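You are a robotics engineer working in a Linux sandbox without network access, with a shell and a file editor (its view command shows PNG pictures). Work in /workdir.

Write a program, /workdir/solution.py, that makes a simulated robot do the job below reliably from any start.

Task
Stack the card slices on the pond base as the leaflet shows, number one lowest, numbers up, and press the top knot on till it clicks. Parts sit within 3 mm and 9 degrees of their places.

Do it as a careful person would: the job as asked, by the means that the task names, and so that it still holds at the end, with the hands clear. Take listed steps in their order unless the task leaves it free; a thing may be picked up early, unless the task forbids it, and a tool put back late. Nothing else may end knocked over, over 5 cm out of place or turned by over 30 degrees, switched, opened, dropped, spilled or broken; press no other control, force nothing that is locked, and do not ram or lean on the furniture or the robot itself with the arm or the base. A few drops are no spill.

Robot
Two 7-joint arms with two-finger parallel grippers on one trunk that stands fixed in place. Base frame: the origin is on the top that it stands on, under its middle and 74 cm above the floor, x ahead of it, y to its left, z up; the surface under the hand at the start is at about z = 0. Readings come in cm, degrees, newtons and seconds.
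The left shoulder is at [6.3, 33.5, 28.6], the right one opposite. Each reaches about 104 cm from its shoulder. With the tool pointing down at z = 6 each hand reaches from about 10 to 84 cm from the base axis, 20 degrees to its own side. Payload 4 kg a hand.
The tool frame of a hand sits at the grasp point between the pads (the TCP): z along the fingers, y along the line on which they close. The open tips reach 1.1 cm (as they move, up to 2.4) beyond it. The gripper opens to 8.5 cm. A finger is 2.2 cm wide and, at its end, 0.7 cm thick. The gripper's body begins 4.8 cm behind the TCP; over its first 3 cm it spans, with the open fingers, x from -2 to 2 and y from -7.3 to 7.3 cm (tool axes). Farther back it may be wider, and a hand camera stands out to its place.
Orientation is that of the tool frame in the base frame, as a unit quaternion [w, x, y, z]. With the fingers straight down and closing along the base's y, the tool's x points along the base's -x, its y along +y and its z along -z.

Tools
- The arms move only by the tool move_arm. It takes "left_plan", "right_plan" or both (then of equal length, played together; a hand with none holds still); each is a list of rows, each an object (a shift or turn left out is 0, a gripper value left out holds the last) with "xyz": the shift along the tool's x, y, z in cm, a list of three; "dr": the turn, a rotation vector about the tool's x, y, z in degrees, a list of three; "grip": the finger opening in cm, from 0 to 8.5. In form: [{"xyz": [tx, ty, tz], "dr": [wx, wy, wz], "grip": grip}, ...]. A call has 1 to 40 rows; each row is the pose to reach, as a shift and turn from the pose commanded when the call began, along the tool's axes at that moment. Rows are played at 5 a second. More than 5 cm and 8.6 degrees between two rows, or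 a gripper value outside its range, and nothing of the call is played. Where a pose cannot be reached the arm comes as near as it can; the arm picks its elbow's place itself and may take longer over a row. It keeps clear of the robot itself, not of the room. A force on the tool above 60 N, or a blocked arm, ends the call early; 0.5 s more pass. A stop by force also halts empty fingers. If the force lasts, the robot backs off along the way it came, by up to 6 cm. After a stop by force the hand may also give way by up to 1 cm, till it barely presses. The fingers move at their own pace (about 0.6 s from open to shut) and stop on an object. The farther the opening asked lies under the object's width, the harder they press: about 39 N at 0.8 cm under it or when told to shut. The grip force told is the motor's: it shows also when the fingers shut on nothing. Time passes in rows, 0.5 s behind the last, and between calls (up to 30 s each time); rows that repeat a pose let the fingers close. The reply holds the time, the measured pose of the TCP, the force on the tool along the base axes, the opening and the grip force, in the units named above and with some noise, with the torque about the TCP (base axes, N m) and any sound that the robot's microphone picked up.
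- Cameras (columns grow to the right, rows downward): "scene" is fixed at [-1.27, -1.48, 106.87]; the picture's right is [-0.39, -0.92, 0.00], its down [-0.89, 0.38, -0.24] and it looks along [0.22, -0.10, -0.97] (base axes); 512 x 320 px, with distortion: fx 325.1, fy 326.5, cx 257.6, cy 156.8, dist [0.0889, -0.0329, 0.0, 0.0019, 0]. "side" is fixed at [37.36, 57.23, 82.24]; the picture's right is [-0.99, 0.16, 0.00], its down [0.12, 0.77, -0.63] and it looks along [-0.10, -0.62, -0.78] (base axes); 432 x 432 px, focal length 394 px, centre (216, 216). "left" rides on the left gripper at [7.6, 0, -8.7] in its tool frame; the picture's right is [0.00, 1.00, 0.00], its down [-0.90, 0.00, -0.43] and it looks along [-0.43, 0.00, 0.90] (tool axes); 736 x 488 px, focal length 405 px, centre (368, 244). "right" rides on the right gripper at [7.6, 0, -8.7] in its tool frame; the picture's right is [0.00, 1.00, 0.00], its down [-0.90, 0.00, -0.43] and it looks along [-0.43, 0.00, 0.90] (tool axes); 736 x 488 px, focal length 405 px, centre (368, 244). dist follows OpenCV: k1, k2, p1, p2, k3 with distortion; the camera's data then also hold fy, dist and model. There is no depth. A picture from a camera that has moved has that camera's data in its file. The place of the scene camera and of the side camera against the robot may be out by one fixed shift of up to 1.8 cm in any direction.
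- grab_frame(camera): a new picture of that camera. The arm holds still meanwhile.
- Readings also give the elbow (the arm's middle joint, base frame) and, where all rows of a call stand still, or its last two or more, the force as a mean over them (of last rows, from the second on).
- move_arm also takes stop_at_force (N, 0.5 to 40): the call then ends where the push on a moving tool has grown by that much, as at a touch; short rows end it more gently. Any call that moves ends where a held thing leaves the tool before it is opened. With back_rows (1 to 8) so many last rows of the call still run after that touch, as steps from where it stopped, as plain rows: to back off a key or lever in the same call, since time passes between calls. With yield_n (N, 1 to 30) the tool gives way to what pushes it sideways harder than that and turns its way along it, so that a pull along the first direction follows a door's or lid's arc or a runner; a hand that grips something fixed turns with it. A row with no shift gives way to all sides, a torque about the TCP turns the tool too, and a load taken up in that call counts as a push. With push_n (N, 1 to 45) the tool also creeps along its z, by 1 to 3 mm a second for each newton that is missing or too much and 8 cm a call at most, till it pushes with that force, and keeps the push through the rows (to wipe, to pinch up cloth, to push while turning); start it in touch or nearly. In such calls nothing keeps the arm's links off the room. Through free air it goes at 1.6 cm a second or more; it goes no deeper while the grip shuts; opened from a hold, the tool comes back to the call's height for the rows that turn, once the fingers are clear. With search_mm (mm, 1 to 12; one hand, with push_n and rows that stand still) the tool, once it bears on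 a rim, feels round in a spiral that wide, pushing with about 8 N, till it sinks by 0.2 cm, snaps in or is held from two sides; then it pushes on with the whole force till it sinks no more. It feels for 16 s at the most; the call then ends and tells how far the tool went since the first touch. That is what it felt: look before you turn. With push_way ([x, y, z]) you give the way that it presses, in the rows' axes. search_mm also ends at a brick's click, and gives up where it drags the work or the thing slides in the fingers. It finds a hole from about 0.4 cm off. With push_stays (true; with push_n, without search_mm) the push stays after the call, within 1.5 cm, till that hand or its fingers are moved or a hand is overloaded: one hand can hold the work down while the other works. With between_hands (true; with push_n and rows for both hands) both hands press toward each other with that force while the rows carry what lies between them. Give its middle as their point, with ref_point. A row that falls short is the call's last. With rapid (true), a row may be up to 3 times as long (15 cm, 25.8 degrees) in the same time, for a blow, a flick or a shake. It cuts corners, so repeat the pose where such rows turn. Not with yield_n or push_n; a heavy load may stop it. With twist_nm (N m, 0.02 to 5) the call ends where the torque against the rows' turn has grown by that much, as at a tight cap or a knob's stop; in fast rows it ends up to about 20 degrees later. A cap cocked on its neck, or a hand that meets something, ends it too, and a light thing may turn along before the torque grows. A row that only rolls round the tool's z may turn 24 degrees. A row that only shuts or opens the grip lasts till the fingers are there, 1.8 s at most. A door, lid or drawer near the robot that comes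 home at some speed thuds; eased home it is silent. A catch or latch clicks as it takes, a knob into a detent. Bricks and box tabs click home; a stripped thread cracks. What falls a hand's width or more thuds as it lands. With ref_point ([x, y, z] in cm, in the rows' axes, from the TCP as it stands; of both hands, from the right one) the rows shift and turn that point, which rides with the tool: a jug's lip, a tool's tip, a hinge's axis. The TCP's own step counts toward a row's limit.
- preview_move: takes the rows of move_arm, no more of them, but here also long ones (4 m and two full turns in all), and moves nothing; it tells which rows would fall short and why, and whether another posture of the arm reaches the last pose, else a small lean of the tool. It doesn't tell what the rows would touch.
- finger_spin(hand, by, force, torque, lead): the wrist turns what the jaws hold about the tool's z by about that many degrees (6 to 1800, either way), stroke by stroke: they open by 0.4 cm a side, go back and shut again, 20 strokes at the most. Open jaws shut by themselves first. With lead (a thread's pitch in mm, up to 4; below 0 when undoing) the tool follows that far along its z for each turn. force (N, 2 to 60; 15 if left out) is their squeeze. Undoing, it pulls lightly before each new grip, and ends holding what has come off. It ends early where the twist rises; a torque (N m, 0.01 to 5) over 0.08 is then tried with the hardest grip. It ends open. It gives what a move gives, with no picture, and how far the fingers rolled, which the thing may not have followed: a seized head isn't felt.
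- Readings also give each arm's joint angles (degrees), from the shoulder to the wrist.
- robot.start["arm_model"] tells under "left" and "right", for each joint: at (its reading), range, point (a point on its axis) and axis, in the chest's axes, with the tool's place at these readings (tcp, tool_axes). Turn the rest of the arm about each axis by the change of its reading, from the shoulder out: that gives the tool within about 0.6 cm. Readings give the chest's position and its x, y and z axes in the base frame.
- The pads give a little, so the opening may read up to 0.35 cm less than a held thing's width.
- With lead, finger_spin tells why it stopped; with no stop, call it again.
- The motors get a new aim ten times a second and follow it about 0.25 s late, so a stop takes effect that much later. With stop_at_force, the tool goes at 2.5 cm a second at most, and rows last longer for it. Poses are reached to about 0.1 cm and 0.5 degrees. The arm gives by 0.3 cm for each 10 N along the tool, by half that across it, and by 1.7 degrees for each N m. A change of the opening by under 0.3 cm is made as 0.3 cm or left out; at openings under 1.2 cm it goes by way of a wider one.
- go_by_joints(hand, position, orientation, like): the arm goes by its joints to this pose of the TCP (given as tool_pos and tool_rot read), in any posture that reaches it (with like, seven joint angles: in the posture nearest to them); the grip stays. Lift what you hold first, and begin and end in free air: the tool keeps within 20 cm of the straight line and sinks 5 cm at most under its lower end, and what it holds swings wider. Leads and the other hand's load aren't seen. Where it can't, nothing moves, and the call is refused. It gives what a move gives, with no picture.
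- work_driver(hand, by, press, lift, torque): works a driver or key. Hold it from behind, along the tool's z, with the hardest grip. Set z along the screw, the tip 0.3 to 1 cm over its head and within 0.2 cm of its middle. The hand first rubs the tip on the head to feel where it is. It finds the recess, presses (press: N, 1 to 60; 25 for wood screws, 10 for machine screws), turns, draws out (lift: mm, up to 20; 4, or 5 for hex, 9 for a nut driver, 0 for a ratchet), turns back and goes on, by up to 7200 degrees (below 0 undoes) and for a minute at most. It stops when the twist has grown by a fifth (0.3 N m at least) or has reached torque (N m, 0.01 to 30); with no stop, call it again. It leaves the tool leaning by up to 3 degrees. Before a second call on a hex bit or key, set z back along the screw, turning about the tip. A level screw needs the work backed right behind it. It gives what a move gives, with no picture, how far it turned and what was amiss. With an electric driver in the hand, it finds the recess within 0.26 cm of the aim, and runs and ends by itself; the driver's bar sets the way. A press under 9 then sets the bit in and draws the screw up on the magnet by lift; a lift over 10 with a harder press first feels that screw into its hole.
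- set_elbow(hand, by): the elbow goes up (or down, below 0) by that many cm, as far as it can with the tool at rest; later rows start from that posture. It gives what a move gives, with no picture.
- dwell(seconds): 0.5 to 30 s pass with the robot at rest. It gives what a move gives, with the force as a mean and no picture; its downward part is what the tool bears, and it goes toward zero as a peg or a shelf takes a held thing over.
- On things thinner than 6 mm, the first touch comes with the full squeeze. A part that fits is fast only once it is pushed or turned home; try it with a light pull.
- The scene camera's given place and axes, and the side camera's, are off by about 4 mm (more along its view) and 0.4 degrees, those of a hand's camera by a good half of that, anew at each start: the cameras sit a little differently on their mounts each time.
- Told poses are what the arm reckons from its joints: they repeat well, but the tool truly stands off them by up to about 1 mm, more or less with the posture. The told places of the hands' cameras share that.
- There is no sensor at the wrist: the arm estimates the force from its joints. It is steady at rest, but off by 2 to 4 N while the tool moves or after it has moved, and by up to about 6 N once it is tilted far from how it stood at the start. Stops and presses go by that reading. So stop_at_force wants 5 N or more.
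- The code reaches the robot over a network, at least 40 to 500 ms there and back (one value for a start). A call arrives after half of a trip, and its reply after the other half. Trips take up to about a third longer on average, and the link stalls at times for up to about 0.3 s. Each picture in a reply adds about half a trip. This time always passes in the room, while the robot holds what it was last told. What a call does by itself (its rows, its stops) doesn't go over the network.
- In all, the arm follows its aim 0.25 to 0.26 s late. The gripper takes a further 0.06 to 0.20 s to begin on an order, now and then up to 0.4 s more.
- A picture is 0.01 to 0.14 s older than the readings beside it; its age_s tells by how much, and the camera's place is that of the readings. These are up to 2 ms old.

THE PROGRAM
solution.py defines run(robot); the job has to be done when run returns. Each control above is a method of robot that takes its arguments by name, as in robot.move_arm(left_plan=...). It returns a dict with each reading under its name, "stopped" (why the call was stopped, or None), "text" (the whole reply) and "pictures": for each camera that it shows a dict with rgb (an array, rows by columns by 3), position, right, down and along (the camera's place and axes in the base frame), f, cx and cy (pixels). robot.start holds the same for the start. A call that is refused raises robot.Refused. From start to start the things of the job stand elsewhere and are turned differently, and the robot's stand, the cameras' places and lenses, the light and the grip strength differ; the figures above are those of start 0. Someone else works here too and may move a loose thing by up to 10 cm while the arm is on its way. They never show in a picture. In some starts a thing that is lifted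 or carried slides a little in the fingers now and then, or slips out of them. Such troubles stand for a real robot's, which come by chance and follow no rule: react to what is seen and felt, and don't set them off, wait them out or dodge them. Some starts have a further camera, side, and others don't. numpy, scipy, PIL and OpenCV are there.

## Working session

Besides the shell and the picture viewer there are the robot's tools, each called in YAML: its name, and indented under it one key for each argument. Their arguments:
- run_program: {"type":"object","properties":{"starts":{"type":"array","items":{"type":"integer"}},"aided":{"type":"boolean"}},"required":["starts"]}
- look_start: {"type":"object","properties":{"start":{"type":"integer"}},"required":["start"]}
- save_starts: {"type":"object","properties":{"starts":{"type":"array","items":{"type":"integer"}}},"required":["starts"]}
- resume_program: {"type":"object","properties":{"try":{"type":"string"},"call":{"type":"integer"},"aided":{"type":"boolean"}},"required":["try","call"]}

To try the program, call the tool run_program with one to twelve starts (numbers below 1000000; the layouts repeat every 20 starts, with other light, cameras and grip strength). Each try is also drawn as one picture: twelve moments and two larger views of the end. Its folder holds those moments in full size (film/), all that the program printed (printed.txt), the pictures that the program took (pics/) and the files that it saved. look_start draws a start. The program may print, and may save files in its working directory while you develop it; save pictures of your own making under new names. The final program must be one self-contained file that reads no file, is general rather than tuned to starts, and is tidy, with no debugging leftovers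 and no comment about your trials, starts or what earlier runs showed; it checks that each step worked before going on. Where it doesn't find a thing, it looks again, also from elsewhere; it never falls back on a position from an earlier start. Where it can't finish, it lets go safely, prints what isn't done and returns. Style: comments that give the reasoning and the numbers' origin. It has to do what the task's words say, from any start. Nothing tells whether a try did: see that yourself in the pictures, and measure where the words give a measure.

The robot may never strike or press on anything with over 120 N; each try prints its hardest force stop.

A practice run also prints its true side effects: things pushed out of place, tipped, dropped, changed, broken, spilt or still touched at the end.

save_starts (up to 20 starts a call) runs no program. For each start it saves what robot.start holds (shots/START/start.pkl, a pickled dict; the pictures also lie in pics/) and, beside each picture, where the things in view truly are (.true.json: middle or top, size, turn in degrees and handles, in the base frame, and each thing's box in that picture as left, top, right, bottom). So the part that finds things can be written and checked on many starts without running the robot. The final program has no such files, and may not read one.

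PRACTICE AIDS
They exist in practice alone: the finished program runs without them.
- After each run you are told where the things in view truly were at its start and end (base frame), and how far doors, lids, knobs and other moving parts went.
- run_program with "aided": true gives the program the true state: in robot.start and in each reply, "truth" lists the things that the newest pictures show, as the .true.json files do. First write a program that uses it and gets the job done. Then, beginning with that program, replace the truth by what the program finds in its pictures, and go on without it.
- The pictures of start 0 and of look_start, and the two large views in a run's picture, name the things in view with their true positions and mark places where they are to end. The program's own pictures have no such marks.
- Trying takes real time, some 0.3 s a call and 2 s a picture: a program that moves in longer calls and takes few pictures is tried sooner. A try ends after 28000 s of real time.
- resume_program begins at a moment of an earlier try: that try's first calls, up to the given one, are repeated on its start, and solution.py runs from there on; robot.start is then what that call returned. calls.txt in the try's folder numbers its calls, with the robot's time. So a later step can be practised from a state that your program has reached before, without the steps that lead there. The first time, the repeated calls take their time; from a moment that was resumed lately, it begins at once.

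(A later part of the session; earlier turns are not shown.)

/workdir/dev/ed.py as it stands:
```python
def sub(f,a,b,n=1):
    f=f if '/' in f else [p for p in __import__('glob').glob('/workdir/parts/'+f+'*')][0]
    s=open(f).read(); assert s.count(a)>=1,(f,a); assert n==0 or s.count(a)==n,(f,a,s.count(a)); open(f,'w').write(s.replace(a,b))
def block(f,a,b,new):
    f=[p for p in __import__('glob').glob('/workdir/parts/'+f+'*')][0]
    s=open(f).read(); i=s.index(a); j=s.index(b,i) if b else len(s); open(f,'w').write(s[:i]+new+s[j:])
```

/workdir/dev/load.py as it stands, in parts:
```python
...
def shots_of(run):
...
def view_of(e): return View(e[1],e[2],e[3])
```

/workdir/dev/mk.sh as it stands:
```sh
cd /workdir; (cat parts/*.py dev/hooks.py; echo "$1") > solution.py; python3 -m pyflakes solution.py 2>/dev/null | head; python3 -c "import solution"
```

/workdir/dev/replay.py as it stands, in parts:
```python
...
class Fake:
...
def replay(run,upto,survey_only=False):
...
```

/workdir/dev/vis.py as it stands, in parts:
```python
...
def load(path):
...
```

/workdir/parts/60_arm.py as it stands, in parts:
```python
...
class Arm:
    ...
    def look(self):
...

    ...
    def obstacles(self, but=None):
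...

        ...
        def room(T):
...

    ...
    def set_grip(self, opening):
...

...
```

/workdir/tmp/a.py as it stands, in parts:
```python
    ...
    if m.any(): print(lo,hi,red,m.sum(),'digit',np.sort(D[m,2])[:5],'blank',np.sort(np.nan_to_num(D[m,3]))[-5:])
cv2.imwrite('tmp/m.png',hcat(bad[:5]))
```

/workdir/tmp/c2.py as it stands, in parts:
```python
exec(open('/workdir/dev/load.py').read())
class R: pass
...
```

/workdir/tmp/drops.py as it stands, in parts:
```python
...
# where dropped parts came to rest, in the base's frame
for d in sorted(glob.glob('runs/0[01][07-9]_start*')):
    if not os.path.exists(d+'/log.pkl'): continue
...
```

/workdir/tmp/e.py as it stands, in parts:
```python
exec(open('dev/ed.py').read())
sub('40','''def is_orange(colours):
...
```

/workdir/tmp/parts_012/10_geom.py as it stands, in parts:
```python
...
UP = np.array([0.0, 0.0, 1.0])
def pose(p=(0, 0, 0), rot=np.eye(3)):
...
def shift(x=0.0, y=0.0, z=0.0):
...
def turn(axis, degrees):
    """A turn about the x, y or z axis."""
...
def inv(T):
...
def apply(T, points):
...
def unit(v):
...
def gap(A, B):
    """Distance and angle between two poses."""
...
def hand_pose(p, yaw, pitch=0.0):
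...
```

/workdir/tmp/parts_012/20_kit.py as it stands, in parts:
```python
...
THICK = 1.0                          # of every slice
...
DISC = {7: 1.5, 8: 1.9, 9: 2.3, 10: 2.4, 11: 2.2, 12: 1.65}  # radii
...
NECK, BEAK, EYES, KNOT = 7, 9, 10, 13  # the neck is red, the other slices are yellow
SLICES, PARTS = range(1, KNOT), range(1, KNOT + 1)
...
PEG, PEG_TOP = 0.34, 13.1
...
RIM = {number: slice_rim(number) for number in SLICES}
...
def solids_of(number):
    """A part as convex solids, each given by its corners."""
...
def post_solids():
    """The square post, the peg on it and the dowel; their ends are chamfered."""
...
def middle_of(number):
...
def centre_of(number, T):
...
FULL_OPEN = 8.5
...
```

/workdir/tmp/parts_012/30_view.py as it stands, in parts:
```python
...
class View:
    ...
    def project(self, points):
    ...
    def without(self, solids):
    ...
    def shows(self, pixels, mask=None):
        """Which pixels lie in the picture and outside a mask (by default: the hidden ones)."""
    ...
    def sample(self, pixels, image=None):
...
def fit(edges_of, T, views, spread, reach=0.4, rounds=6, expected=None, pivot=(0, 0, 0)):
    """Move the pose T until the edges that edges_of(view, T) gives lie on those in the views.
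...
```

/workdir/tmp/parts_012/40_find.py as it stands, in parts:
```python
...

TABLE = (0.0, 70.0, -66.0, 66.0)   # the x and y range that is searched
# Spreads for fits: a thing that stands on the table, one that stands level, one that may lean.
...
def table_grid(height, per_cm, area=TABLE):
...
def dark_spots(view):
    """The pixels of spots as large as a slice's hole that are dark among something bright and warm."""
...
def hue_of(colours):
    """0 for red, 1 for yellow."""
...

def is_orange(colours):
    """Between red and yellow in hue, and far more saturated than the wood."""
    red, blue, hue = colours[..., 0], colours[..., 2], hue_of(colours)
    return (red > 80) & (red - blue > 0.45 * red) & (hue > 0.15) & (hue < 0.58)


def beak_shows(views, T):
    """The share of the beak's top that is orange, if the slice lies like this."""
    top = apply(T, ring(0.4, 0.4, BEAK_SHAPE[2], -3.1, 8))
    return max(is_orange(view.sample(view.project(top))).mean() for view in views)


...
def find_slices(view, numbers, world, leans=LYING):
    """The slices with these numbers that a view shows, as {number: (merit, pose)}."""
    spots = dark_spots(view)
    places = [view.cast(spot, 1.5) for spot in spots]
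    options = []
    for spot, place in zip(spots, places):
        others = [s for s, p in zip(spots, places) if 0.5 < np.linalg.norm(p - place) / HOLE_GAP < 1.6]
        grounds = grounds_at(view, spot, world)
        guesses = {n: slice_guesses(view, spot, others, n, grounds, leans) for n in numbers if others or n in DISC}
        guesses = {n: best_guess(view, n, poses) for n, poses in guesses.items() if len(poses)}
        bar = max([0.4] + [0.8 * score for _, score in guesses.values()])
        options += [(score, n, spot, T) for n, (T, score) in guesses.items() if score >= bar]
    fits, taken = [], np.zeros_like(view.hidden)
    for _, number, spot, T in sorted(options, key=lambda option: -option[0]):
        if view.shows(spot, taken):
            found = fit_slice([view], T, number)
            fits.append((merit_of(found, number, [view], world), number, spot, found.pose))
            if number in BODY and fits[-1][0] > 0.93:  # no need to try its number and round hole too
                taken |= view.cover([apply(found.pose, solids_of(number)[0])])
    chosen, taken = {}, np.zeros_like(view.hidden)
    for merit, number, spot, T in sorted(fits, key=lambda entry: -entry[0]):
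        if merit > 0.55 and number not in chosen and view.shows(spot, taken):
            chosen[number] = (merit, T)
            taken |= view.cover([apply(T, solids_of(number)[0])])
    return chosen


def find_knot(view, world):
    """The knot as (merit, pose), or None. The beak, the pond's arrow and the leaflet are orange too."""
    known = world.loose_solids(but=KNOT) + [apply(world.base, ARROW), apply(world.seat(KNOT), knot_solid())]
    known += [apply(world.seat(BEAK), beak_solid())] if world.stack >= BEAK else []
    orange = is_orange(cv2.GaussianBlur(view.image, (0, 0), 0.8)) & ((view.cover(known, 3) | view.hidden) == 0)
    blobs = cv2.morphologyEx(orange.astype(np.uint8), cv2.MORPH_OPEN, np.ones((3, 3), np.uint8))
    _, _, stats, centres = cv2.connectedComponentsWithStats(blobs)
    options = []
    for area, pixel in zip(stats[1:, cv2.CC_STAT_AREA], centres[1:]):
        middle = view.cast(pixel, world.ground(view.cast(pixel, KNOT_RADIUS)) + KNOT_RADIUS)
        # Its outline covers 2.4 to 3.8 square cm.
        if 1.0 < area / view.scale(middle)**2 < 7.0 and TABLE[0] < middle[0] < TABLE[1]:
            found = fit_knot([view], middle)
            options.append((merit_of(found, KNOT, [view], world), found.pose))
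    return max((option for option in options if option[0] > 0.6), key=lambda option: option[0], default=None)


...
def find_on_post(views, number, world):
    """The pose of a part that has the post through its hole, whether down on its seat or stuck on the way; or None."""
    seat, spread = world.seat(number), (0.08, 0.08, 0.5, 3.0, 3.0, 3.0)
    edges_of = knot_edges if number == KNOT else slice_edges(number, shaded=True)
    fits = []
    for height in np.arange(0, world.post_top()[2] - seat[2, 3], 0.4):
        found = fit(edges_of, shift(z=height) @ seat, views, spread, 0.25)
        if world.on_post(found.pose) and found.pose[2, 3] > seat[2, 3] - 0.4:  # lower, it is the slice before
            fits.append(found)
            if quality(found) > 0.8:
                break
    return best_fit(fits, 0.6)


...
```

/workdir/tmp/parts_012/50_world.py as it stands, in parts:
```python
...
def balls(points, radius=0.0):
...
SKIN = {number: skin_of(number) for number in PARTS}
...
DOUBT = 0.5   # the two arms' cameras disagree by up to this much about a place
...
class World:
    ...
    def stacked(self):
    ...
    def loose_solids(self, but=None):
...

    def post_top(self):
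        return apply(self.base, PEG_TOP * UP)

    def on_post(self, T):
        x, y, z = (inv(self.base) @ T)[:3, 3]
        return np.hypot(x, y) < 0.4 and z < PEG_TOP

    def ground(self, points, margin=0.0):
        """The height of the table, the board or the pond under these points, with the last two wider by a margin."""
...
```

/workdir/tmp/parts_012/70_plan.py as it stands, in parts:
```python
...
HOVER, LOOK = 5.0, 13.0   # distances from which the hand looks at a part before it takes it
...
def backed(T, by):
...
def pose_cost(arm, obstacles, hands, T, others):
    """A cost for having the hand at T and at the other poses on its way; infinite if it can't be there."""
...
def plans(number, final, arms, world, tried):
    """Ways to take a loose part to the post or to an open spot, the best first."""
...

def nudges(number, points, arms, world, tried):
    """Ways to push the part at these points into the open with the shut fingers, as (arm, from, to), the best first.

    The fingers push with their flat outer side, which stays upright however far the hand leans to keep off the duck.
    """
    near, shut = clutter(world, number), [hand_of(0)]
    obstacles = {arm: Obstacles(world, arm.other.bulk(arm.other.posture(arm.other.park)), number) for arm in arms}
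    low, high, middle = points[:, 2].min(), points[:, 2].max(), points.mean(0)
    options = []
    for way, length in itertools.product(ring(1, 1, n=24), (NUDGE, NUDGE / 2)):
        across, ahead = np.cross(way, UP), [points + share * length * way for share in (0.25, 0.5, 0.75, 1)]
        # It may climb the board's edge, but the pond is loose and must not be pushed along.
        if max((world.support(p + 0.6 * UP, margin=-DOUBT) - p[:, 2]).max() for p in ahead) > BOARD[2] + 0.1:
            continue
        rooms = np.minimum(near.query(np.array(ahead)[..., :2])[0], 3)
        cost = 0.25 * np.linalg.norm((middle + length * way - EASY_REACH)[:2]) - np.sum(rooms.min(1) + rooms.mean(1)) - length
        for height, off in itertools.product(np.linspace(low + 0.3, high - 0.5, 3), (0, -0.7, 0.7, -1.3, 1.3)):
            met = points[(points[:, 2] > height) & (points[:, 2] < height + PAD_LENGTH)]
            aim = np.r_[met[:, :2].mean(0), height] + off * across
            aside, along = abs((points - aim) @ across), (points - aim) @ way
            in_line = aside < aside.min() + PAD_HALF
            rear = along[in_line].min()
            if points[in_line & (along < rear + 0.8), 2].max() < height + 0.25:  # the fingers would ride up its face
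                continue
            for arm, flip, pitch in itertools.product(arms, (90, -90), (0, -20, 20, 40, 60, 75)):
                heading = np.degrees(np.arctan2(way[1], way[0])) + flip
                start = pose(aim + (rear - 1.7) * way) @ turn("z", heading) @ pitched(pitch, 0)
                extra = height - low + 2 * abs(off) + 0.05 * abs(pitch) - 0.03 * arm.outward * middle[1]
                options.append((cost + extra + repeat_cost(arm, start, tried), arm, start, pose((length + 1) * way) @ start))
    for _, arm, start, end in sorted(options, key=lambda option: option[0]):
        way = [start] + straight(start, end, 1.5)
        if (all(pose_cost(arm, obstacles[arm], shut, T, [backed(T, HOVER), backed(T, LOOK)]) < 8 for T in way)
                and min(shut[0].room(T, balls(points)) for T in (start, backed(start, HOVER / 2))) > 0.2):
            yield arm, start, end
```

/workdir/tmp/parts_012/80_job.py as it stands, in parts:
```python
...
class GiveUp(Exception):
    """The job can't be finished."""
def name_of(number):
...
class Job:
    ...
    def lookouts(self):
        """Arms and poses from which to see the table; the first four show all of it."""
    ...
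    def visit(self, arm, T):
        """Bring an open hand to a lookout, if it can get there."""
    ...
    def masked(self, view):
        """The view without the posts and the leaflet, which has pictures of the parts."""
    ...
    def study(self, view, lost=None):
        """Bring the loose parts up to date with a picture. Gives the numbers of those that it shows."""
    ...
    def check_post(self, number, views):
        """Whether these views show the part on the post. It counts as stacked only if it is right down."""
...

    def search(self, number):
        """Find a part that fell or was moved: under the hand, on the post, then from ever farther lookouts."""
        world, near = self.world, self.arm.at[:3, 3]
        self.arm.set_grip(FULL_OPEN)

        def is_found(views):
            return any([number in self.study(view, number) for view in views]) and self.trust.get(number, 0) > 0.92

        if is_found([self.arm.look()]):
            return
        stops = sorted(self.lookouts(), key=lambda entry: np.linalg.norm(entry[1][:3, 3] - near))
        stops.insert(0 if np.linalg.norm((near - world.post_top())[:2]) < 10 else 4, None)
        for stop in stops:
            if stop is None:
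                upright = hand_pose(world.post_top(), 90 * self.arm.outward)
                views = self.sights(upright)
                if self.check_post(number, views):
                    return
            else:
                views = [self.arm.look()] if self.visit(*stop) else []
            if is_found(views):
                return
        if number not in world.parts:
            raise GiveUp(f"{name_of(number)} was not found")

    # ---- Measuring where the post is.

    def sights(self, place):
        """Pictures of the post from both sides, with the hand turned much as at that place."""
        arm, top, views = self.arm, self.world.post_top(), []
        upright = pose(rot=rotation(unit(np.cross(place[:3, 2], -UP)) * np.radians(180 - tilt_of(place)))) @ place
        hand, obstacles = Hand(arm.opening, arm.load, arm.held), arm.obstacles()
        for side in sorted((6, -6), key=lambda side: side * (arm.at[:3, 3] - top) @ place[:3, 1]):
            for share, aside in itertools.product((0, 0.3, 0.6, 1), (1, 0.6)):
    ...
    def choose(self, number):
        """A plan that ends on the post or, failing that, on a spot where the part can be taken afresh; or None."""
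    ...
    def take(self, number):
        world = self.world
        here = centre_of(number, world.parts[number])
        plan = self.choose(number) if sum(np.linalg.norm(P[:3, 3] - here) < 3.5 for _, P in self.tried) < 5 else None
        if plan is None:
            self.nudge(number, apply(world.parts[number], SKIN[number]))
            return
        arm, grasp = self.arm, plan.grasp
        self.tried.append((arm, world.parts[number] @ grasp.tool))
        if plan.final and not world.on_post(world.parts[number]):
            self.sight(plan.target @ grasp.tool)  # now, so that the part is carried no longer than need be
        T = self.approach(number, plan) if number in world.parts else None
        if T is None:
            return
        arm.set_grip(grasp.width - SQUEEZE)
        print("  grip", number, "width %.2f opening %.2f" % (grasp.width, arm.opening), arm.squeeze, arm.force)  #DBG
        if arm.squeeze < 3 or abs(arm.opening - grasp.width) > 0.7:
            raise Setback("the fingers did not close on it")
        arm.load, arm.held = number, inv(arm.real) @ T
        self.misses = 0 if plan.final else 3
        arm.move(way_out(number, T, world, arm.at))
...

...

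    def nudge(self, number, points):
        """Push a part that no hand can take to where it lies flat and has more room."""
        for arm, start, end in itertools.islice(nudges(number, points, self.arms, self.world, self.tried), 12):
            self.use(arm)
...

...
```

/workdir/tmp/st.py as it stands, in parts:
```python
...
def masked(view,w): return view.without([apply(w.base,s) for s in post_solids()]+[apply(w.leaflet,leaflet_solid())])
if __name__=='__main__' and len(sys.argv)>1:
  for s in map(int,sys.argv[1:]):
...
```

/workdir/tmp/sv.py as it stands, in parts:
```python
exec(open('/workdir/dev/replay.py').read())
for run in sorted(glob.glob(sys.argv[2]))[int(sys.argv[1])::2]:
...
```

```bash
cd /workdir && sed -i "s#runs/0\[01\]\[07-9\]_start\*#runs/01[03]_start*#" tmp/drops.py && python3 tmp/drops.py | awk '{ if ($0 !~ /tilt 0 /) print }' | cut -c1-110; python3 - <<'E'
import pickle
st,log=pickle.load(open('runs/013_start38/log.pkl','rb'))
for n,name,kw,rep in log:
    if n>379:
        t=[t for t in rep.get('truth',[]) if t['name']=='top knot']
        if t or name=='move_arm' and n<384: print(n,name,rep.get('time_s'),rep.get('right_tool_pos'),t and (t[0]['centre'],t[0]['yaw'],t[0].get('tilt')))
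E
```

```text
010_start10 7 local [ 6.8  8.3 -1.7] tilt 180 world [36.2, -5.0, 1.4]
010_start21 3 local [ 2.6  0.  11.3] tilt 13 world [32.9, 4.2, 14.4]
010_start21 13 local [ 3.4 15.2 -1.3] tilt 126 world [48.1, 3.5, 1.8]
010_start22 4 local [ 3.1  0.  11.2] tilt 12 world [27.9, 3.7, 14.3]
010_start24 13 local [-12.7   6.3  -1.3] tilt 90 world [39.2, 9.5, 1.8]
010_start28 4 local [ 3.1  0.  11.1] tilt 8 world [32.9, -6.3, 14.2]
010_start28 6 local [4.  0.  7.4] tilt 6 world [32.9, -7.2, 10.5]
010_start28 10 local [5.7 0.6 6.5] tilt 1 world [33.5, -8.9, 9.6]
010_start31 13 local [-9.7 12.8 -1.3] tilt 88 world [40.7, 26.5, 1.8]
010_start32 11 local [-1.9  3.7  2. ] tilt 52 world [36.6, 18.7, 5.1]
010_start32 13 local [15.9 23.5 -2.2] tilt 92 world [56.4, 0.9, 0.9]
010_start9 6 local [-2.3 13.3 -1.7] tilt 180 world [36.2, 19.1, 1.4]
013_start20 5 local [ 3.6  0.  11.1] tilt 12 world [22.9, -6.8, 14.2]
013_start20 10 local [ 5.2  9.4 -1.7] tilt 180 world [32.3, -8.4, 1.4]
013_start20 13 local [-16.3  22.5  -2.2] tilt 88 world [45.4, 13.1, 0.9]
013_start34 5 local [2.3 0.2 9.7] tilt 61 world [33.1, 4.5, 12.8]
013_start36 2 local [ 9.3  7.7 -0.6] tilt 24 world [35.6, 2.5, 2.5]
013_start37 13 local [ 3.3 22.7 -2.2] tilt 88 world [45.6, 8.5, 0.9]
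013_start38 9 local [-30.2  21.   -1.9] tilt 14 world [48.9, 32.0, 1.2]
013_start38 13 local [49.6 42.8 -2.2] tilt 88 world [70.7, -47.8, 0.9]
013_start39 2 local [ 6.9  7.4 -0.4] tilt 31 world [40.3, -5.1, 2.7]
013_start39 13 local [-3.2 14.6 -1.3] tilt 90 world [47.5, 5.0, 1.8]
013_start45 1 local [ 1.8 13.8 -0.2] tilt 90 world [36.7, 15.0, 2.9]
013_start46 6 local [ 4.  0. 11.] tilt 9 world [22.9, 7.8, 14.1]
013_start47 10 local [12.8  1.4 -0.4] tilt 36 world [29.3, 4.0, 2.7]
013_start47 11 local [-31.8   1.8  -2.1] tilt 14 world [29.7, 48.6, 1.0]
013_start47 13 local [-7.5 22.  -2.2] tilt 88 world [49.9, 24.3, 0.9]
380 grab_frame None None ([49.4, -23.4, 6.1], -80.0, 88)
381 move_arm 623.8 [45.51, -22.47, 22.21] ([68.8, -36.9, 2.2], 166.0, 168)
382 move_arm 624.9 [45.54, -22.46, 22.17] ([70.9, -47.6, 0.9], -126.0, 89)
383 move_arm 626.3 [45.54, -22.46, 22.16] ([70.7, -47.8, 0.9], -126.0, 88)
384 grab_frame None None ([70.7, -47.8, 0.9], -126.0, 88)
385 move_arm 628.8 [42.1, -24.12, 33.88] ([70.7, -47.8, 0.9], -126.0, 88)
386 grab_frame None None ([70.7, -47.8, 0.9], -126.0, 88)
387 move_arm 632.4 [33.02, -12.0, 33.84] ([70.7, -47.8, 0.9], -126.0, 88)
388 grab_frame None None ([70.7, -47.8, 0.9], -126.0, 88)
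389 move_arm 636.2 [42.08, -42.15, 33.83] ([70.7, -47.8, 0.9], -126.0, 88)
390 grab_frame None None ([70.7, -47.8, 0.9], -126.0, 88)
391 move_arm 640.2 [24.0, -18.06, 33.88] ([70.7, -47.8, 0.9], -126.0, 88)
392 grab_frame None None ([70.7, -47.8, 0.9], -126.0, 88)
393 preview_move None None ([70.7, -47.8, 0.9], -126.0, 88)
394 move_arm 644.8 [21.91, 1.14, 25.27] ([70.7, -47.8, 0.9], -126.0, 88)
395 grab_frame None None ([70.7, -47.8, 0.9], -126.0, 88)
396 preview_move None None ([70.7, -47.8, 0.9], -126.0, 88)
397 move_arm 647.9 [33.83, 1.09, 25.26] ([70.7, -47.8, 0.9], -126.0, 88)
398 grab_frame None None ([70.7, -47.8, 0.9], -126.0, 88)
399 move_arm 653.5 [46.99, -40.13, 41.85] ([70.7, -47.8, 0.9], -126.0, 88)
400 move_arm 657.5 [46.99, -40.13, 41.83] ([70.7, -47.8, 0.9], -126.0, 88)
401 grab_frame None None ([70.7, -47.8, 0.9], -126.0, 88)
402 move_arm 661.7 [47.0, -40.11, 41.84] ([70.7, -47.8, 0.9], -126.0, 88)
403 move_arm 665.0 [42.0, -0.1, 33.8] ([70.7, -47.8, 0.9], -126.0, 88)
404 grab_frame None None ([70.7, -47.8, 0.9], -126.0, 88)
405 move_arm 669.6 [32.92, -42.17, 33.88] ([70.7, -47.8, 0.9], -126.0, 88)
406 grab_frame None None ([70.7, -47.8, 0.9], -126.0, 88)
407 move_arm 672.8 [46.95, -40.12, 41.87] ([70.7, -47.8, 0.9], -126.0, 88)
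408 move_arm 676.8 [46.94, -40.12, 41.84] ([70.7, -47.8, 0.9], -126.0, 88)
409 grab_frame None None ([70.7, -47.8, 0.9], -126.0, 88)
410 move_arm 681.6 [46.96, -40.1, 41.86] ([70.7, -47.8, 0.9], -126.0, 88)
411 move_arm 685.5 [23.93, 3.96, 33.89] ([70.7, -47.8, 0.9], -126.0, 88)
412 grab_frame None None ([70.7, -47.8, 0.9], -126.0, 88)
413 move_arm 690.3 [46.96, -40.13, 41.84] ([70.7, -47.8, 0.9], -126.0, 88)
414 move_arm 693.2 [46.93, -40.11, 41.82] ([70.7, -47.8, 0.9], -126.0, 88)
415 grab_frame None None ([70.7, -47.8, 0.9], -126.0, 88)
416 move_arm 696.0 [46.94, -40.11, 41.82] ([70.7, -47.8, 0.9], -126.0, 88)
417 grab_frame None None ([70.7, -47.8, 0.9], -126.0, 88)
418 move_arm 700.4 [46.94, -40.11, 41.83] ([70.7, -47.8, 0.9], -126.0, 88)
419 grab_frame None None ([70.7, -47.8, 0.9], -126.0, 88)
420 move_arm 704.8 [46.94, -40.11, 41.83] ([70.7, -47.8, 0.9], -126.0, 88)
421 grab_frame None None ([70.7, -47.8, 0.9], -126.0, 88)
422 move_arm 708.1 [46.94, -40.1, 41.83] ([70.7, -47.8, 0.9], -126.0, 88)
423 grab_frame None None ([70.7, -47.8, 0.9], -126.0, 88)
424 move_arm 709.9 [46.94, -40.1, 41.83] ([70.7, -47.8, 0.9], -126.0, 88)
425 move_arm 712.0 [46.93, -40.12, 41.83] ([70.7, -47.8, 0.9], -126.0, 88)
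```

```bash
cd /workdir && cat > tmp/s1.py <<'E'
exec(open('/workdir/dev/load.py').read())
sh=shots_of('013_start45'); ims=[]
c=np.array([36.7,15,2.9])
for n in (35,38,41,44,47,50,52,54,56,59,61,64,67,70,73,75,77,82,85):
    v=view_of(sh[n]); p=v.project(c)
    if not v.shows(p): continue
    im=cv2.getRectSubPix(v.image[...,::-1].astype(np.uint8).copy(),(100,100),tuple(p.astype(float))); im=cv2.resize(im,None,fx=2.5,fy=2.5,interpolation=cv2.INTER_CUBIC)
    for s in dark_spots(v):
        q=((s-p)+50)*2.5; cv2.circle(im,(int(q[0]),int(q[1])),3,(255,0,255),-1)
    cv2.putText(im,'%d %.0f'%(n,np.degrees(np.arccos(abs(unit(c-v.eye)[1])))),(5,20),0,.7,(255,0,255),2); ims.append(im)
while len(ims)%4: ims.append(0*ims[0])
cv2.imwrite('tmp/m.png',np.vstack([np.hstack(ims[i:i+4]) for i in range(0,len(ims),4)]))
E
python3 tmp/s1.py
```

```text
(no output)
```

View /workdir/tmp/m.png

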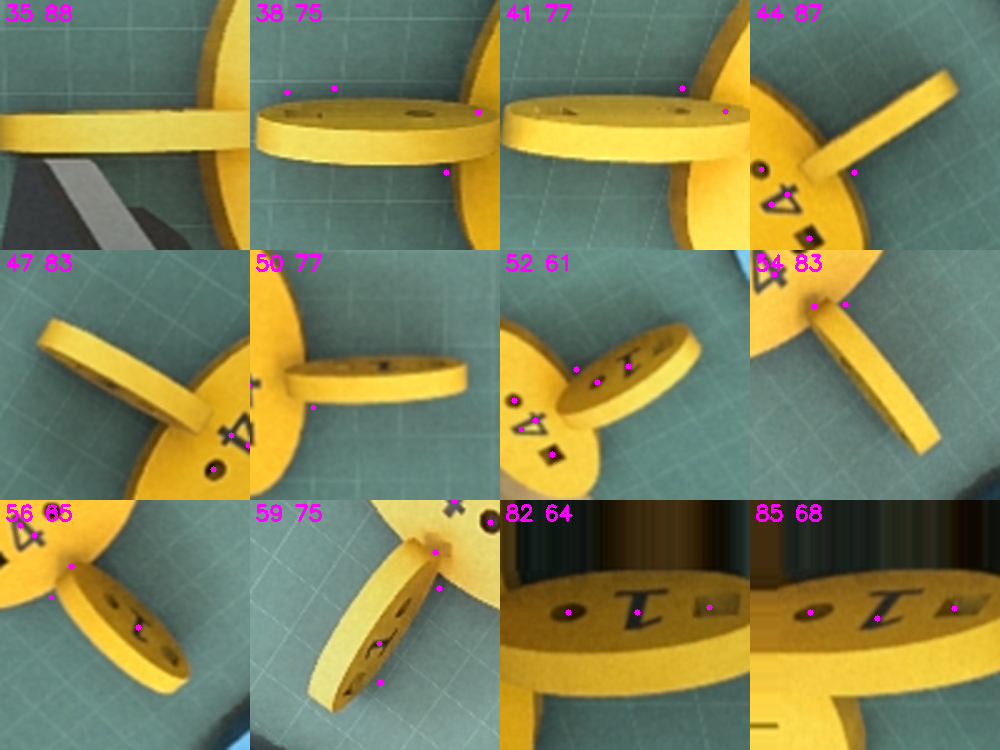

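```bash
cd /workdir && python3 - <<'E'
exec(open('dev/ed.py').read())
sub('40','TABLE = (0.0, 70.0, -66.0, 66.0)','TABLE = (0.0, 78.0, -66.0, 66.0)')
sub('50','''        x, y, z = (inv(self.base) @ T)[:3, 3]
        return np.hypot(x, y) < 0.4 and z < PEG_TOP''','''        x, y, z = (inv(self.base) @ T)[:3, 3]
        return np.hypot(x, y) < 0.3 + DOUBT and z < PEG_TOP and abs(T[2, 2]) > 0.7''')
sub('40','''    seat, spread = world.seat(number), (0.08, 0.08, 0.5, 3.0, 3.0, 3.0)
''','''    # One view alone can't tell a slice from a larger one that is lower down, unless it is kept to the post's axis.
    seat, aside = world.seat(number), 0.08 if len(views) == 1 else DOUBT
''')
sub('40','''found = fit(edges_of, shift(z=height) @ seat, views, spread, 0.25)''','''found = fit(edges_of, shift(z=height) @ seat, views, (aside, aside, 0.5, 3.0, 3.0, 3.0), max(aside, 0.25))''')
E
cat > tmp/s2.py <<'E'
exec(open('/workdir/dev/replay.py').read())
job,r=replay('013_start46',241); w=job.world
print(w.stack,w.base[:3,3],w.parts.keys())
sh=shots_of('013_start46')
for cs in ((246,249),(232,235),(243,),(241,),(239,)):
    vs=[view_of(sh[c]).without([apply(w.base,s) for s in post_solids()]) for c in cs]
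    T=find_on_post(vs,6,w); print(cs,T is not None and ((inv(w.seat(6))@T)[:3,3],gap(w.seat(6),T)))
E
python3 tmp/s2.py | tail -8
```

```text
  base check 1.00 [0.32] [ 0.012  0.039 -0.008]
slice 6: it slipped out of the fingers; trying again
5 [22.909 11.543  3.252] dict_keys([11, 10, 12, 7, 13, 9, 6, 8])
(246, 249) (array([-0.489, -0.014,  5.946]), (np.float64(5.966244836976369), np.float64(8.321559165538085)))
(232, 235) (array([-0.063,  0.049,  6.005]), (np.float64(6.0054433245259915), np.float64(7.994820716329625)))
(243,) False
(241,) False
(239,) (array([-0.061, -0.049,  6.411]), (np.float64(6.411382530412731), np.float64(3.6994285558602225)))
```

```bash
cd /workdir && python3 - <<'E'
exec(open('dev/ed.py').read())
sub('40','''def find_knot(view, world):''','''def find_standing(views, number, world):
    """The rough pose of a slice that stands on its edge, where its holes hardly show; or None.

    It is where all views have the card's deep colour at one height, though nothing known is there.
    """
    per_cm, known = 3, world.loose_solids(but=number) + world.stacked_solids()
    grid = table_grid(0, per_cm)
    grid[..., 2] = world.ground(grid) + DISC[NECK]  # the middle of the smallest one
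    votes = looks = 0
    for view in views:
        pixels = view.project(grid)
        colours, shown = view.sample(pixels), view.without(known).shows(pixels)
        deep = (colours[..., 0] - colours[..., 2] > 0.62 * colours[..., 0]) & (colours[..., 0] > 50)  # the wood has 0.5 at most
        votes, looks = votes + shown * deep * ((hue_of(colours) < 0.3) == (number == NECK)), looks + shown
    count, labels = cv2.connectedComponents(((votes > 2) & (votes > 0.7 * looks)).astype(np.uint8))
    points = max((grid[labels == label] for label in range(1, count)), key=len, default=[])
    if len(points) < per_cm**2 * THICK * DISC[NECK]:
        return None
    x, y = np.linalg.eigh(np.cov(points[:, :2].T))[1][:, 1]
    middle = points.mean(0) + (RIM[number][:, 1].max() - DISC[NECK]) * UP
    return pose(middle) @ turn("z", np.degrees(np.arctan2(y, x))) @ turn("x", 90) @ pose(-middle_of(number))


def find_knot(view, world):''')
sub('50','''    def post_top(self):''','''    def stacked_solids(self):
        return [apply(T, solid) for number, T in self.stacked() for solid in solids_of(number)]

    def post_top(self):''')
E
cat > tmp/s3.py <<'E'
exec(open('/workdir/dev/replay.py').read())
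import io,contextlib
def test(run,upto,a,b,k):
    with contextlib.redirect_stdout(io.StringIO()): job,r=replay(run,upto)
    w=job.world; sh=shots_of(run); tr=sh[max(c for c in sh if c<=b)][4]
    vs=[job.masked(view_of(sh[c])) for c in sh if a<=c<=b]
    t=time.time(); T=find_standing(vs,k,w)
    print(run,k,len(vs),T is not None and (centre_of(k,T),T[:3,2]),'true',tr[k]['centre'],tr[k]['yaw'],tr[k].get('tilt'),'%.1fs'%(time.time()-t))
    return job,T
if __name__=='__main__':
    test('013_start45',77,35,77,1)
E
python3 tmp/s3.py; grep -n -E "PUT|JOB|not on post|Stopped|PLAN 7" runs/012_start0/log.txt runs/012_start3/log.txt | cut -c1-220
```

```text
013_start45 1 17 (array([36.52 , 15.028,  2.9  ]), array([-0.031,  1.   ,  0.   ])) true [36.7, 15.0, 2.9] 1.0 90 0.2s
runs/012_start0/log.txt:15:[17 t=53] PLAN 7 left RELAY at [ 25.47 -44.33   0.05] cost 3.0 lean 48/39
runs/012_start0/log.txt:18:[21 t=61] PLAN 7 left RELAY at [ 25.28 -44.01   1.03] cost 3.0 lean 51/41
runs/012_start0/log.txt:21:[24 t=64] PLAN 7 left RELAY at [ 25.21 -44.01   0.03] cost 3.0 lean 51/39
runs/012_start0/log.txt:28:PUT 7 {'name': 'neck slice', 'centre': [36.3, -11.8, 2.4], 'size': [3.0, 3.0, 1.0], 'yaw': 135.0, 'tilt': 90, 'foot_top_z': [0.5, 4.3]}
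runs/012_start0/log.txt:45:PUT 11 {'name': 'head slice', 'centre': [29.6, -3.5, 3.0], 'size': [4.4, 4.4, 1.0], 'yaw': -149.0, 'tilt': 56, 'foot_top_z': [0.6, 5.4]}
runs/012_start0/log.txt:53:PUT 12 {'name': 'head slice', 'centre': [16.6, -10.8, 2.5], 'size': [3.3, 3.3, 1.0], 'yaw': 83.0, 'tilt': 55, 'foot_top_z': [0.3, 4.7]}
runs/012_start0/log.txt:54:JOB 91 [(7, [36.3, -11.8, 2.4], 90), (8, [18.1, 32.5, 0.5], 0), (9, [29.8, 4.3, 1.4], 0), (10, [20.4, -34.5, 1.4], 0), (11, [29.6, -3.5, 3.0], 56), (12, [16.6, -10.8, 2.5], 55)]
runs/012_start0/log.txt:142:  [275] not on post
runs/012_start0/log.txt:143:Stopped slice 7 was not found
runs/012_start3/log.txt:15:[16 t=35] PLAN 7 left RELAY at [ 43.07 -24.74   0.64] cost 3.6 lean 40/29
runs/012_start3/log.txt:23:PUT 7 {'name': 'neck slice', 'centre': [34.4, -18.5, 2.4], 'size': [3.0, 3.0, 1.0], 'yaw': -44.0, 'tilt': 90, 'foot_top_z': [0.6, 4.2]}
runs/012_start3/log.txt:37:PUT 9 {'name': 'beak slice', 'centre': [38.4, 2.8, 2.8], 'size': [6.2, 4.5, 1.0], 'yaw': -140.0, 'tilt': 57, 'foot_top_z': [-0.3, 5.9]}
runs/012_start3/log.txt:46:PUT 11 {'name': 'head slice', 'centre': [39.0, 13.7, 3.0], 'size': [4.4, 4.4, 1.0], 'yaw': 120.0, 'tilt': 56, 'foot_top_z': [0.5, 5.4]}
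runs/012_start3/log.txt:55:PUT 12 {'name': 'head slice', 'centre': [26.4, 4.3, 2.5], 'size': [3.3, 3.3, 1.0], 'yaw': 68.0, 'tilt': 51, 'foot_top_z': [0.4, 4.6]}
runs/012_start3/log.txt:56:JOB 100 [(7, [34.4, -18.5, 2.4], 90), (8, [27.4, 37.0, 1.4], 0), (9, [38.4, 2.8, 2.8], 56), (10, [23.0, -22.8, 1.4], 0), (11, [39.0, 13.7, 3.0], 56), (12, [26.4, 4.3, 2.5], 51)]
runs/012_start3/log.txt:129:  [248] not on post
runs/012_start3/log.txt:132:  [284] not on post
runs/012_start3/log.txt:133:[309 t=506] PLAN 7 right  at [ 35.65 -14.15   1.95] cost 1.8 lean 22/30
runs/012_start3/log.txt:136:  [334] not on post
runs/012_start3/log.txt:137:[359 t=602] PLAN 7 right  at [ 35.12 -14.     1.9 ] cost 1.2 lean 25/20
runs/012_start3/log.txt:140:  [384] not on post
runs/012_start3/log.txt:141:[410 t=704] PLAN 7 right  at [ 35.64 -14.08   1.94] cost 1.8 lean 14/30
runs/012_start3/log.txt:144:  [435] not on post
runs/012_start3/log.txt:145:[458 t=792] PLAN 7 left  at [ 35.65 -14.16   1.93] cost 1.2 lean 24/20
runs/012_start3/log.txt:148:  [484] not on post
runs/012_start3/log.txt:149:[510 t=894] PLAN 7 right  at [ 35.09 -14.06   1.9 ] cost 1.2 lean 22/20
runs/012_start3/log.txt:152:  [536] not on post
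runs/012_start3/log.txt:155:  [581] not on post
runs/012_start3/log.txt:156:Stopped slice 7 was not found
```

```bash
cd /workdir && cat > tmp/s4.py <<'E'
exec(open('/workdir/dev/replay.py').read())
import io,contextlib
def job_of(run):
    with contextlib.redirect_stdout(io.StringIO()): job,r=replay(run,60,True)
    return job
for run,a,b in (('012_start0',258,305),('012_start3',230,275)):
    job=job_of(run); w=job.world; sh=shots_of(run); w.stack=6
    for k in range(1,7): w.parts.pop(k,None)
    vs=[view_of(sh[c]) for c in sh if a<=c<=b]
    for v in vs: job.study(v)
    tr=sh[max(c for c in sh if c<=b)][4]; k=7
    T=find_standing([job.masked(v) for v in vs],k,w)
    print(run,k,len(vs),T is not None and (centre_of(k,T),T[:3,2]),'true',tr[k]['centre'],tr[k]['yaw'],tr[k].get('tilt'))
# false positives in surveys
import os
for d in sorted(glob.glob('runs/009_*')+glob.glob('runs/013_*')+glob.glob('runs/010_*')):
    run=d[5:]
    try: job=job_of(run)
    except Exception as e: print(run,e); continue
    w=job.world
    if w.base is None: print(run,'no base'); continue
    sh=shots_of(run); vs=[job.masked(view_of(sh[c])) for c in sorted(sh)[:4]]
    out=[]
    for k in (1,7):
        P=w.parts.get(k); 
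        v2=[v.without([apply(P,s) for s in solids_of(k)]) for v in vs]
        T=find_standing(v2,k,w); out.append(T is not None and centre_of(k,T))
    print(run,len(w.parts),out)
E
OMP_NUM_THREADS=1 python3 tmp/s4.py
```

```text
012_start0 7 17 (array([ 36.5  , -12.024,   2.4  ]), array([0.704, 0.71 , 0.   ])) true [36.3, -11.8, 2.4] 135.0 90
012_start3 7 16 False true [35.1, -15.2, 2.4] -7.0 90
009_start0 13 [False, False]
009_start10 13 [False, False]
009_start13 13 [False, False]
009_start16 13 [False, False]
009_start19 13 [False, False]
009_start5 13 [False, False]
009_start6 13 [False, False]
009_start7 13 [False, False]
009_start8 13 [False, False]
009_start9 13 [False, False]
010_start10 13 [False, False]
010_start21 13 [False, False]
010_start22 13 [False, False]
010_start24 13 [False, False]
010_start28 13 [False, False]
010_start31 13 [False, False]
010_start32 13 [False, False]
010_start9 13 [False, False]
013_start20 13 [False, False]
013_start34 13 [False, False]
013_start36 13 [False, False]
013_start37 13 [False, False]
013_start38 13 [False, False]
013_start39 13 [False, False]
013_start43 13 [False, False]
013_start45 13 [False, False]
013_start46 13 [False, False]
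013_start47 13 [False, False]
```

```bash
cd /workdir && cat > tmp/s5.py <<'E'
exec(open('/workdir/tmp/s4.py').read().split('for run,a,b')[0])
run='012_start3'; sh=shots_of(run)
print([(c,sh[c][4][7]['centre']) for c in sh if 228<c<310][::3])
job=job_of(run); w=job.world; w.stack=6
for k in range(1,7): w.parts.pop(k,None)
cs=[c for c in sh if 230<=c<=275]; vs=[view_of(sh[c]) for c in cs]
for v in vs: job.study(v)
print({k:centre_of(k,T).round(1).tolist() for k,T in w.parts.items()})
ims=[]
for n,v in zip(cs,vs):
    p=v.project(np.array(sh[n][4][7]['centre']))
    if not v.shows(p): continue
    im=cv2.getRectSubPix(v.image[...,::-1].astype(np.uint8).copy(),(60,60),tuple(p.astype(float))); print(n,im[30,30][::-1]); im=cv2.resize(im,None,fx=3,fy=3,interpolation=cv2.INTER_CUBIC)
    cv2.putText(im,'%d'%(n),(5,20),0,.7,(255,0,255),2); ims.append(im)
while len(ims)%5: ims.append(0*ims[0])
cv2.imwrite('tmp/m.png',np.vstack([np.hstack(ims[i:i+5]) for i in range(0,len(ims),5)]))
E
python3 tmp/s5.py
```

```text
[(230, [34.4, -18.5, 2.4]), (240, [34.4, -18.5, 2.4]), (248, [34.4, -18.5, 2.4]), (256, [34.4, -18.5, 2.4]), (268, [35.1, -15.2, 2.4]), (274, [35.1, -15.2, 2.4]), (284, [35.1, -15.2, 2.4]), (291, [35.1, -15.2, 2.4]), (299, [35.1, -15.2, 2.4]), (305, [35.1, -15.2, 2.4])]
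{11: [53.1, 40.7, 1.5], 9: [38.6, 47.7, 0.5], 7: [43.1, -25.0, 1.1], 12: [25.9, 4.1, 2.5], 8: [27.3, 36.9, 1.4], 10: [23.1, -22.8, 1.5], 13: [53.0, -6.7, 1.3]}
253 [208  79  74]
258 [101  50  47]
261 [82 36 32]
268 [214  78  70]
270 [255 104  95]
272 [255 103  94]
274 [231  86  79]
```

```bash
cd /workdir && python3 - <<'E'
exec(open('dev/ed.py').read())
block('40','        deep = (colours','    count, labels','''        votes, looks = votes + shown * is_card(colours, number), looks + shown
''')
sub('40','''def is_orange(colours):
    """Between red and yellow in hue, and far more saturated than the wood."""
    red, blue, hue = colours[..., 0], colours[..., 2], hue_of(colours)
    return (red > 80) & (red - blue > 0.45 * red) & (hue > 0.15) & (hue < 0.58)
''','''def is_card(colours, number):
    """Whether these are a part's colours. The wood has a hue like the yellow card's, but is far less saturated."""
    red, blue, hue = colours[..., 0], colours[..., 2], hue_of(colours)
    low, high, saturation = {NECK: (-0.3, 0.3, 0.45), KNOT: (0.15, 0.58, 0.45)}.get(number, (0.5, 1.2, 0.62))
    return (red > 80) & (red - blue > saturation * red) & (hue > low) & (hue < high)
''')
sub('40','return max(is_orange(view.sample(view.project(top))).mean()','return max(is_card(view.sample(view.project(top)), KNOT).mean()')
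sub('40','"""The share of the beak\'s top that is orange, if the slice lies like this."""','"""The share of the beak\'s top that is as orange as the knot, if the slice lies like this."""')
sub('40','orange = is_orange(cv2.GaussianBlur(view.image, (0, 0), 0.8))','orange = is_card(cv2.GaussianBlur(view.image, (0, 0), 0.8), KNOT)')
sub('40',"It is where all views have the card's deep colour at one height","It is where all views have its colour at one height")
E
sed -i 's/is_card/has_colour_of/g' parts/40_find.py
sed -i "s/('012_start3',230,275)/('012_start3',262,308)/" tmp/s4.py; OMP_NUM_THREADS=1 python3 tmp/s4.py | grep -v 'False, False'; python3 tmp/s3.py; grep -n is_orange parts/* dev/*.py
```

```text
012_start0 7 17 (array([ 36.373, -11.88 ,   2.4  ]), array([0.729, 0.685, 0.   ])) true [36.3, -11.8, 2.4] 135.0 90
012_start3 7 17 (array([ 35.107, -15.19 ,   2.4  ]), array([0.135, 0.991, 0.   ])) true [35.1, -15.2, 2.4] -7.0 90
013_start45 1 17 (array([36.53 , 15.036,  2.9  ]), array([-0.029,  1.   ,  0.   ])) true [36.7, 15.0, 2.9] 1.0 90 0.2s
```

```bash
cd /workdir && python3 - <<'E'
exec(open('dev/ed.py').read())
block('80','    def search(self, number):','    # ---- Measuring','''    def tries_at(self, number):
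        """How often a hand has gone for a loose part at about the place where it is now."""
        here = centre_of(number, self.world.parts[number])
        return sum(np.linalg.norm(T[:3, 3] - here) < 3.5 for _, T in self.tried)

    def search(self, number):
        """Find a part that fell or was moved: under the hand, on the post, then from ever farther lookouts."""
        world, near, seen = self.world, self.arm.at[:3, 3], []
        self.arm.set_grip(FULL_OPEN)

        def is_found(views):
            seen.extend(views)
            return any([number in self.study(view, number) for view in views]) and self.trust.get(number, 0) > 0.92

        if is_found([self.arm.look()]):
            return
        stops = sorted(self.lookouts(), key=lambda entry: np.linalg.norm(entry[1][:3, 3] - near))
        stops.insert(0 if np.linalg.norm((near - world.post_top())[:2]) < 10 else 4, None)
        for stop in stops:
            if stop is None:
                upright = hand_pose(world.post_top(), 90 * self.arm.outward)
                views = self.sights(upright)
                if self.check_post(number, views):
                    return
            else:
                views = [self.arm.look()] if self.visit(*stop) else []
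            if is_found(views):
                return
        # A doubtful finding is worth one near look. After that, a slice that stands on its edge is pushed over.
        if number in SLICES and (number not in world.parts or self.tries_at(number)):
            T = find_standing([self.masked(view) for view in seen], number, world)
            if T is not None:
                self.nudge(number, T)
                return
        if number not in world.parts:
            raise GiveUp(f"{name_of(number)} was not found")

''')
block('80','        here = centre_of(number, world.parts[number])\n        plan','        arm, grasp = self.arm, plan.grasp','''        plan = self.choose(number) if self.tries_at(number) < 5 else None
        if plan is None:
            self.nudge(number, world.parts[number])
            return
''')
sub('80','''    def nudge(self, number, points):
        """Push a part that no hand can take to where it lies flat and has more room."""
        for arm, start, end in itertools.islice(nudges(number, points,''','''    def nudge(self, number, T):
        """Push a part that no hand can take to where it lies flat and has more room."""
        for arm, start, end in itertools.islice(nudges(number, T,''')
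sub('70','''def nudges(number, points, arms, world, tried):
    """Ways to push the part at these points into the open with the shut fingers, as (arm, from, to), the best first.

    The fingers push with their flat outer side, which stays upright however far the hand leans to keep off the duck.
    """
''','''def nudges(number, T, arms, world, tried):
    """Ways to push a part into the open with the shut fingers, as (arm, from, to), the best first.

    The fingers push with their flat outer side, which stays upright however far the hand leans to keep off the duck.
    A slice that stands on its edge is pushed high up on its face, so that it falls over.
    """
    points, standing = apply(T, SKIN[number]), number in SLICES and abs(T[2, 2]) < 0.2
''')
sub('70','''        for height, off in itertools.product(np.linspace(low + 0.3, high - 0.5, 3), (0, -0.7, 0.7, -1.3, 1.3)):
''','''        cost += 20 * standing * (1 - abs(way @ T[:3, 2]))
        for height, off in itertools.product(heights, (0, -0.7, 0.7, -1.3, 1.3)):
''')
sub('70','''    options = []
    for way, length''','''    heights, options = [high - 1.1] if standing else np.linspace(low + 0.3, high - 0.5, 3), []
    for way, length''')
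sub('70','''        if (all(pose_cost(arm, obstacles[arm], shut, T, [backed(T, HOVER), backed(T, LOOK)]) < 8 for T in way)
                and min(shut[0].room(T, balls(points)) for T in (start, backed(start, HOVER / 2))) > 0.2):''','''        if (all(pose_cost(arm, obstacles[arm], shut, P, [backed(P, HOVER), backed(P, LOOK)]) < 8 for P in way)
                and min(shut[0].room(P, balls(points)) for P in (start, backed(start, HOVER / 2))) > 0.2):''')
E
grep -n nudges tmp/bench.py; sed -i 's/nudges(\([a-z]*\),apply(\([^,]*\),SKIN\[[a-z]*\])/nudges(\1,\2/' tmp/bench.py; grep -n nudges tmp/bench.py
cat > tmp/s6.py <<'E'
exec(open('/workdir/tmp/s3.py').read().split('if __name__')[0])
job,T=test('013_start45',77,35,77,1)
for arm,s,e in itertools.islice(nudges(1,T,job.arms,job.world,[]),4): print(arm.side,s[:3,3],e[:3,3],s[:3,2])
with contextlib.redirect_stdout(io.StringIO()): job,r=replay('013_start38',381)
sh=shots_of('013_start38'); w=job.world
for c in sh:
    if c>383:
        print(c,job.study(view_of(sh[c]),13), 13 in w.parts and (centre_of(13,w.parts[13]),job.trust[13]))
        if 13 in w.parts: break
print(w.board[:3,3])
for final in (True,False):
    for p in itertools.islice(plans(13,final,job.arms,w,[]),2): print(final,p.arm.side,(w.parts[13]@p.grasp.tool)[:3,2])
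for arm,s,e in itertools.islice(nudges(13,w.parts[13],job.arms,job.world,[]),4): print(arm.side,s[:3,3],e[:3,3],s[:3,2])
E
python3 tmp/s6.py
```

```text
31:        n=next(nudges(k,apply(T,SKIN[k]),[L,Rr],w,tried),None)
31:        n=next(nudges(k,T,[L,Rr],w,tried),None)
013_start45 1 17 (array([36.53 , 15.036,  2.9  ]), array([-0.029,  1.   ,  0.   ])) true [36.7, 15.0, 2.9] 1.0 90 0.2s
left [37.942 17.557  6.198] [35.442 13.227  6.198] [ 0.  0. -1.]
left [37.158 17.46   6.198] [35.864 12.63   6.198] [ 0.  0. -1.]
left [37.957 12.631  6.198] [35.457 16.961  6.198] [ 0.  0. -1.]
left [37.957 12.631  6.198] [35.457 16.961  6.198] [ 0.  0. -1.]
384 [] False
386 [] False
388 [] False
390 [] False
392 [] False
395 [] False
398 [] False
401 [] False
404 [] False
406 [13] (array([ 71.113, -47.821,   0.916]), np.float64(1.0449139298157166))
[32.447 -0.942 -0.003]
right [ 69.563 -50.464   2.847] [ 69.563 -45.464   2.847] [ 0.643 -0.    -0.766]
right [ 69.64  -50.875   3.35 ] [ 69.64  -45.875   3.35 ] [ 0.643 -0.    -0.766]
right [ 68.963 -50.464   2.847] [ 68.963 -45.464   2.847] [ 0.643 -0.    -0.766]
right [ 69.563 -45.218   2.847] [ 69.563 -50.218   2.847] [ 0.643  0.    -0.766]
```

```bash
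cd /workdir && python3 - <<'E'
exec(open('dev/ed.py').read())
sub('70','cost += 20 * standing * (1 - abs(way @ T[:3, 2]))','cost += 20 * standing * abs(across @ T[:3, 2])')
E
python3 tmp/s6.py | head -3; sed -n 30,37p runs/013_start45/calls.txt | cut -c1-120; bash dev/mk.sh "PARTS_=PARTS
def _run(robot):
    job=Job(robot); job.get_ready(); job.survey(); job.add(1); job.clear_hands()"
```

```text
013_start45 1 17 (array([36.53 , 15.036,  2.9  ]), array([-0.029,  1.   ,  0.   ])) true [36.7, 15.0, 2.9] 1.0 90 0.4s
left [36.528 17.265  6.198] [36.528 12.265  6.198] [ 0.  0. -1.]
left [36.528 17.265  6.198] [36.528 12.265  6.198] [ 0.  0. -1.]
30 47.1 s move_arm
31 47.2 s grab_frame
32 50.1 s move_arm
33 50.9 s move_arm
34 52.2 s move_arm
35 52.3 s grab_frame
36 53.2 s preview_move
37 55.0 s move_arm
```

resume_program:
  try: "013_start45"
  call: 34
  aided: true

```text
start 45: the program ran to its end; ended at 52 s after 0 calls; force stops 0; side effects: none; picture: runs/014_start45/film.png
truly, at the start (base frame, cm): body slice middle [17.4, 30.0, 1.4], turned -90.0 degrees; body slice middle [36.9, -2.5, 1.4], turned -90.0 degrees; body slice middle [17.4, -2.5, 1.4], turned -90.0 degrees; body slice middle [42.5, 14.5, 1.4], turned -91.0 degrees; body slice middle [27.4, -2.5, 1.4], turned -90.0 degrees; body slice middle [27.4, 30.0, 1.4], turned -90.0 degrees; neck slice middle [34.5, -17.8, 1.4], turned 87.0 degrees; head slice middle [19.1, 52.7, 0.5], turned 117.0 degrees; beak slice middle [39.2, 49.3, 0.9], turned -155.0 degrees; eye slice middle [5.1, -16.2, 0.5], turned 38.0 degrees; head slice middle [35.3, 39.3, 1.4], turned 15.0 degrees; head slice middle [26.7, -24.0, 0.5], turned -86.0 degrees; top knot middle [45.2, -3.3, 0.9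], turned -35.0 degrees; duck model leaflet middle [56.9, 14.0, 13.3], turned -90.0 degrees; duck model board middle [27.4, 14.0, 0.5], turned -90.0 degrees; pond base middle [22.9, 14.0, 8.6], turned -90.0 degrees
truly, at the end (base frame, cm): body slice middle [36.7, 15.0, 2.9], turned 1.0 degrees; body slice middle [36.9, -2.5, 1.4], turned -90.0 degrees; body slice middle [17.4, -2.5, 1.4], turned -90.0 degrees; body slice middle [42.6, 14.5, 1.4], turned -91.0 degrees; body slice middle [27.4, -2.5, 1.4], turned -90.0 degrees; body slice middle [27.4, 30.0, 1.4], turned -90.0 degrees; neck slice middle [34.5, -17.8, 1.4], turned 87.0 degrees; head slice middle [19.1, 52.7, 0.5], turned 117.0 degrees; beak slice middle [39.2, 49.3, 0.9], turned -155.0 degrees; eye slice middle [5.1, -16.2, 0.5], turned 38.0 degrees; head slice middle [35.3, 39.3, 1.4], turned 15.0 degrees; head slice middle [26.7, -24.0, 0.5], turned -86.0 degrees; top knot middle [45.2, -3.3, 0.9], turned -35.0 degrees; pond base middle [22.9, 14.0, 8.6], turned -90.0 degrees; duck model board middle [27.4, 14.0, 0.5], turned -90.0 degrees; duck model leaflet middle [56.9, 14.0, 13.3], turned -90.0 degrees
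```

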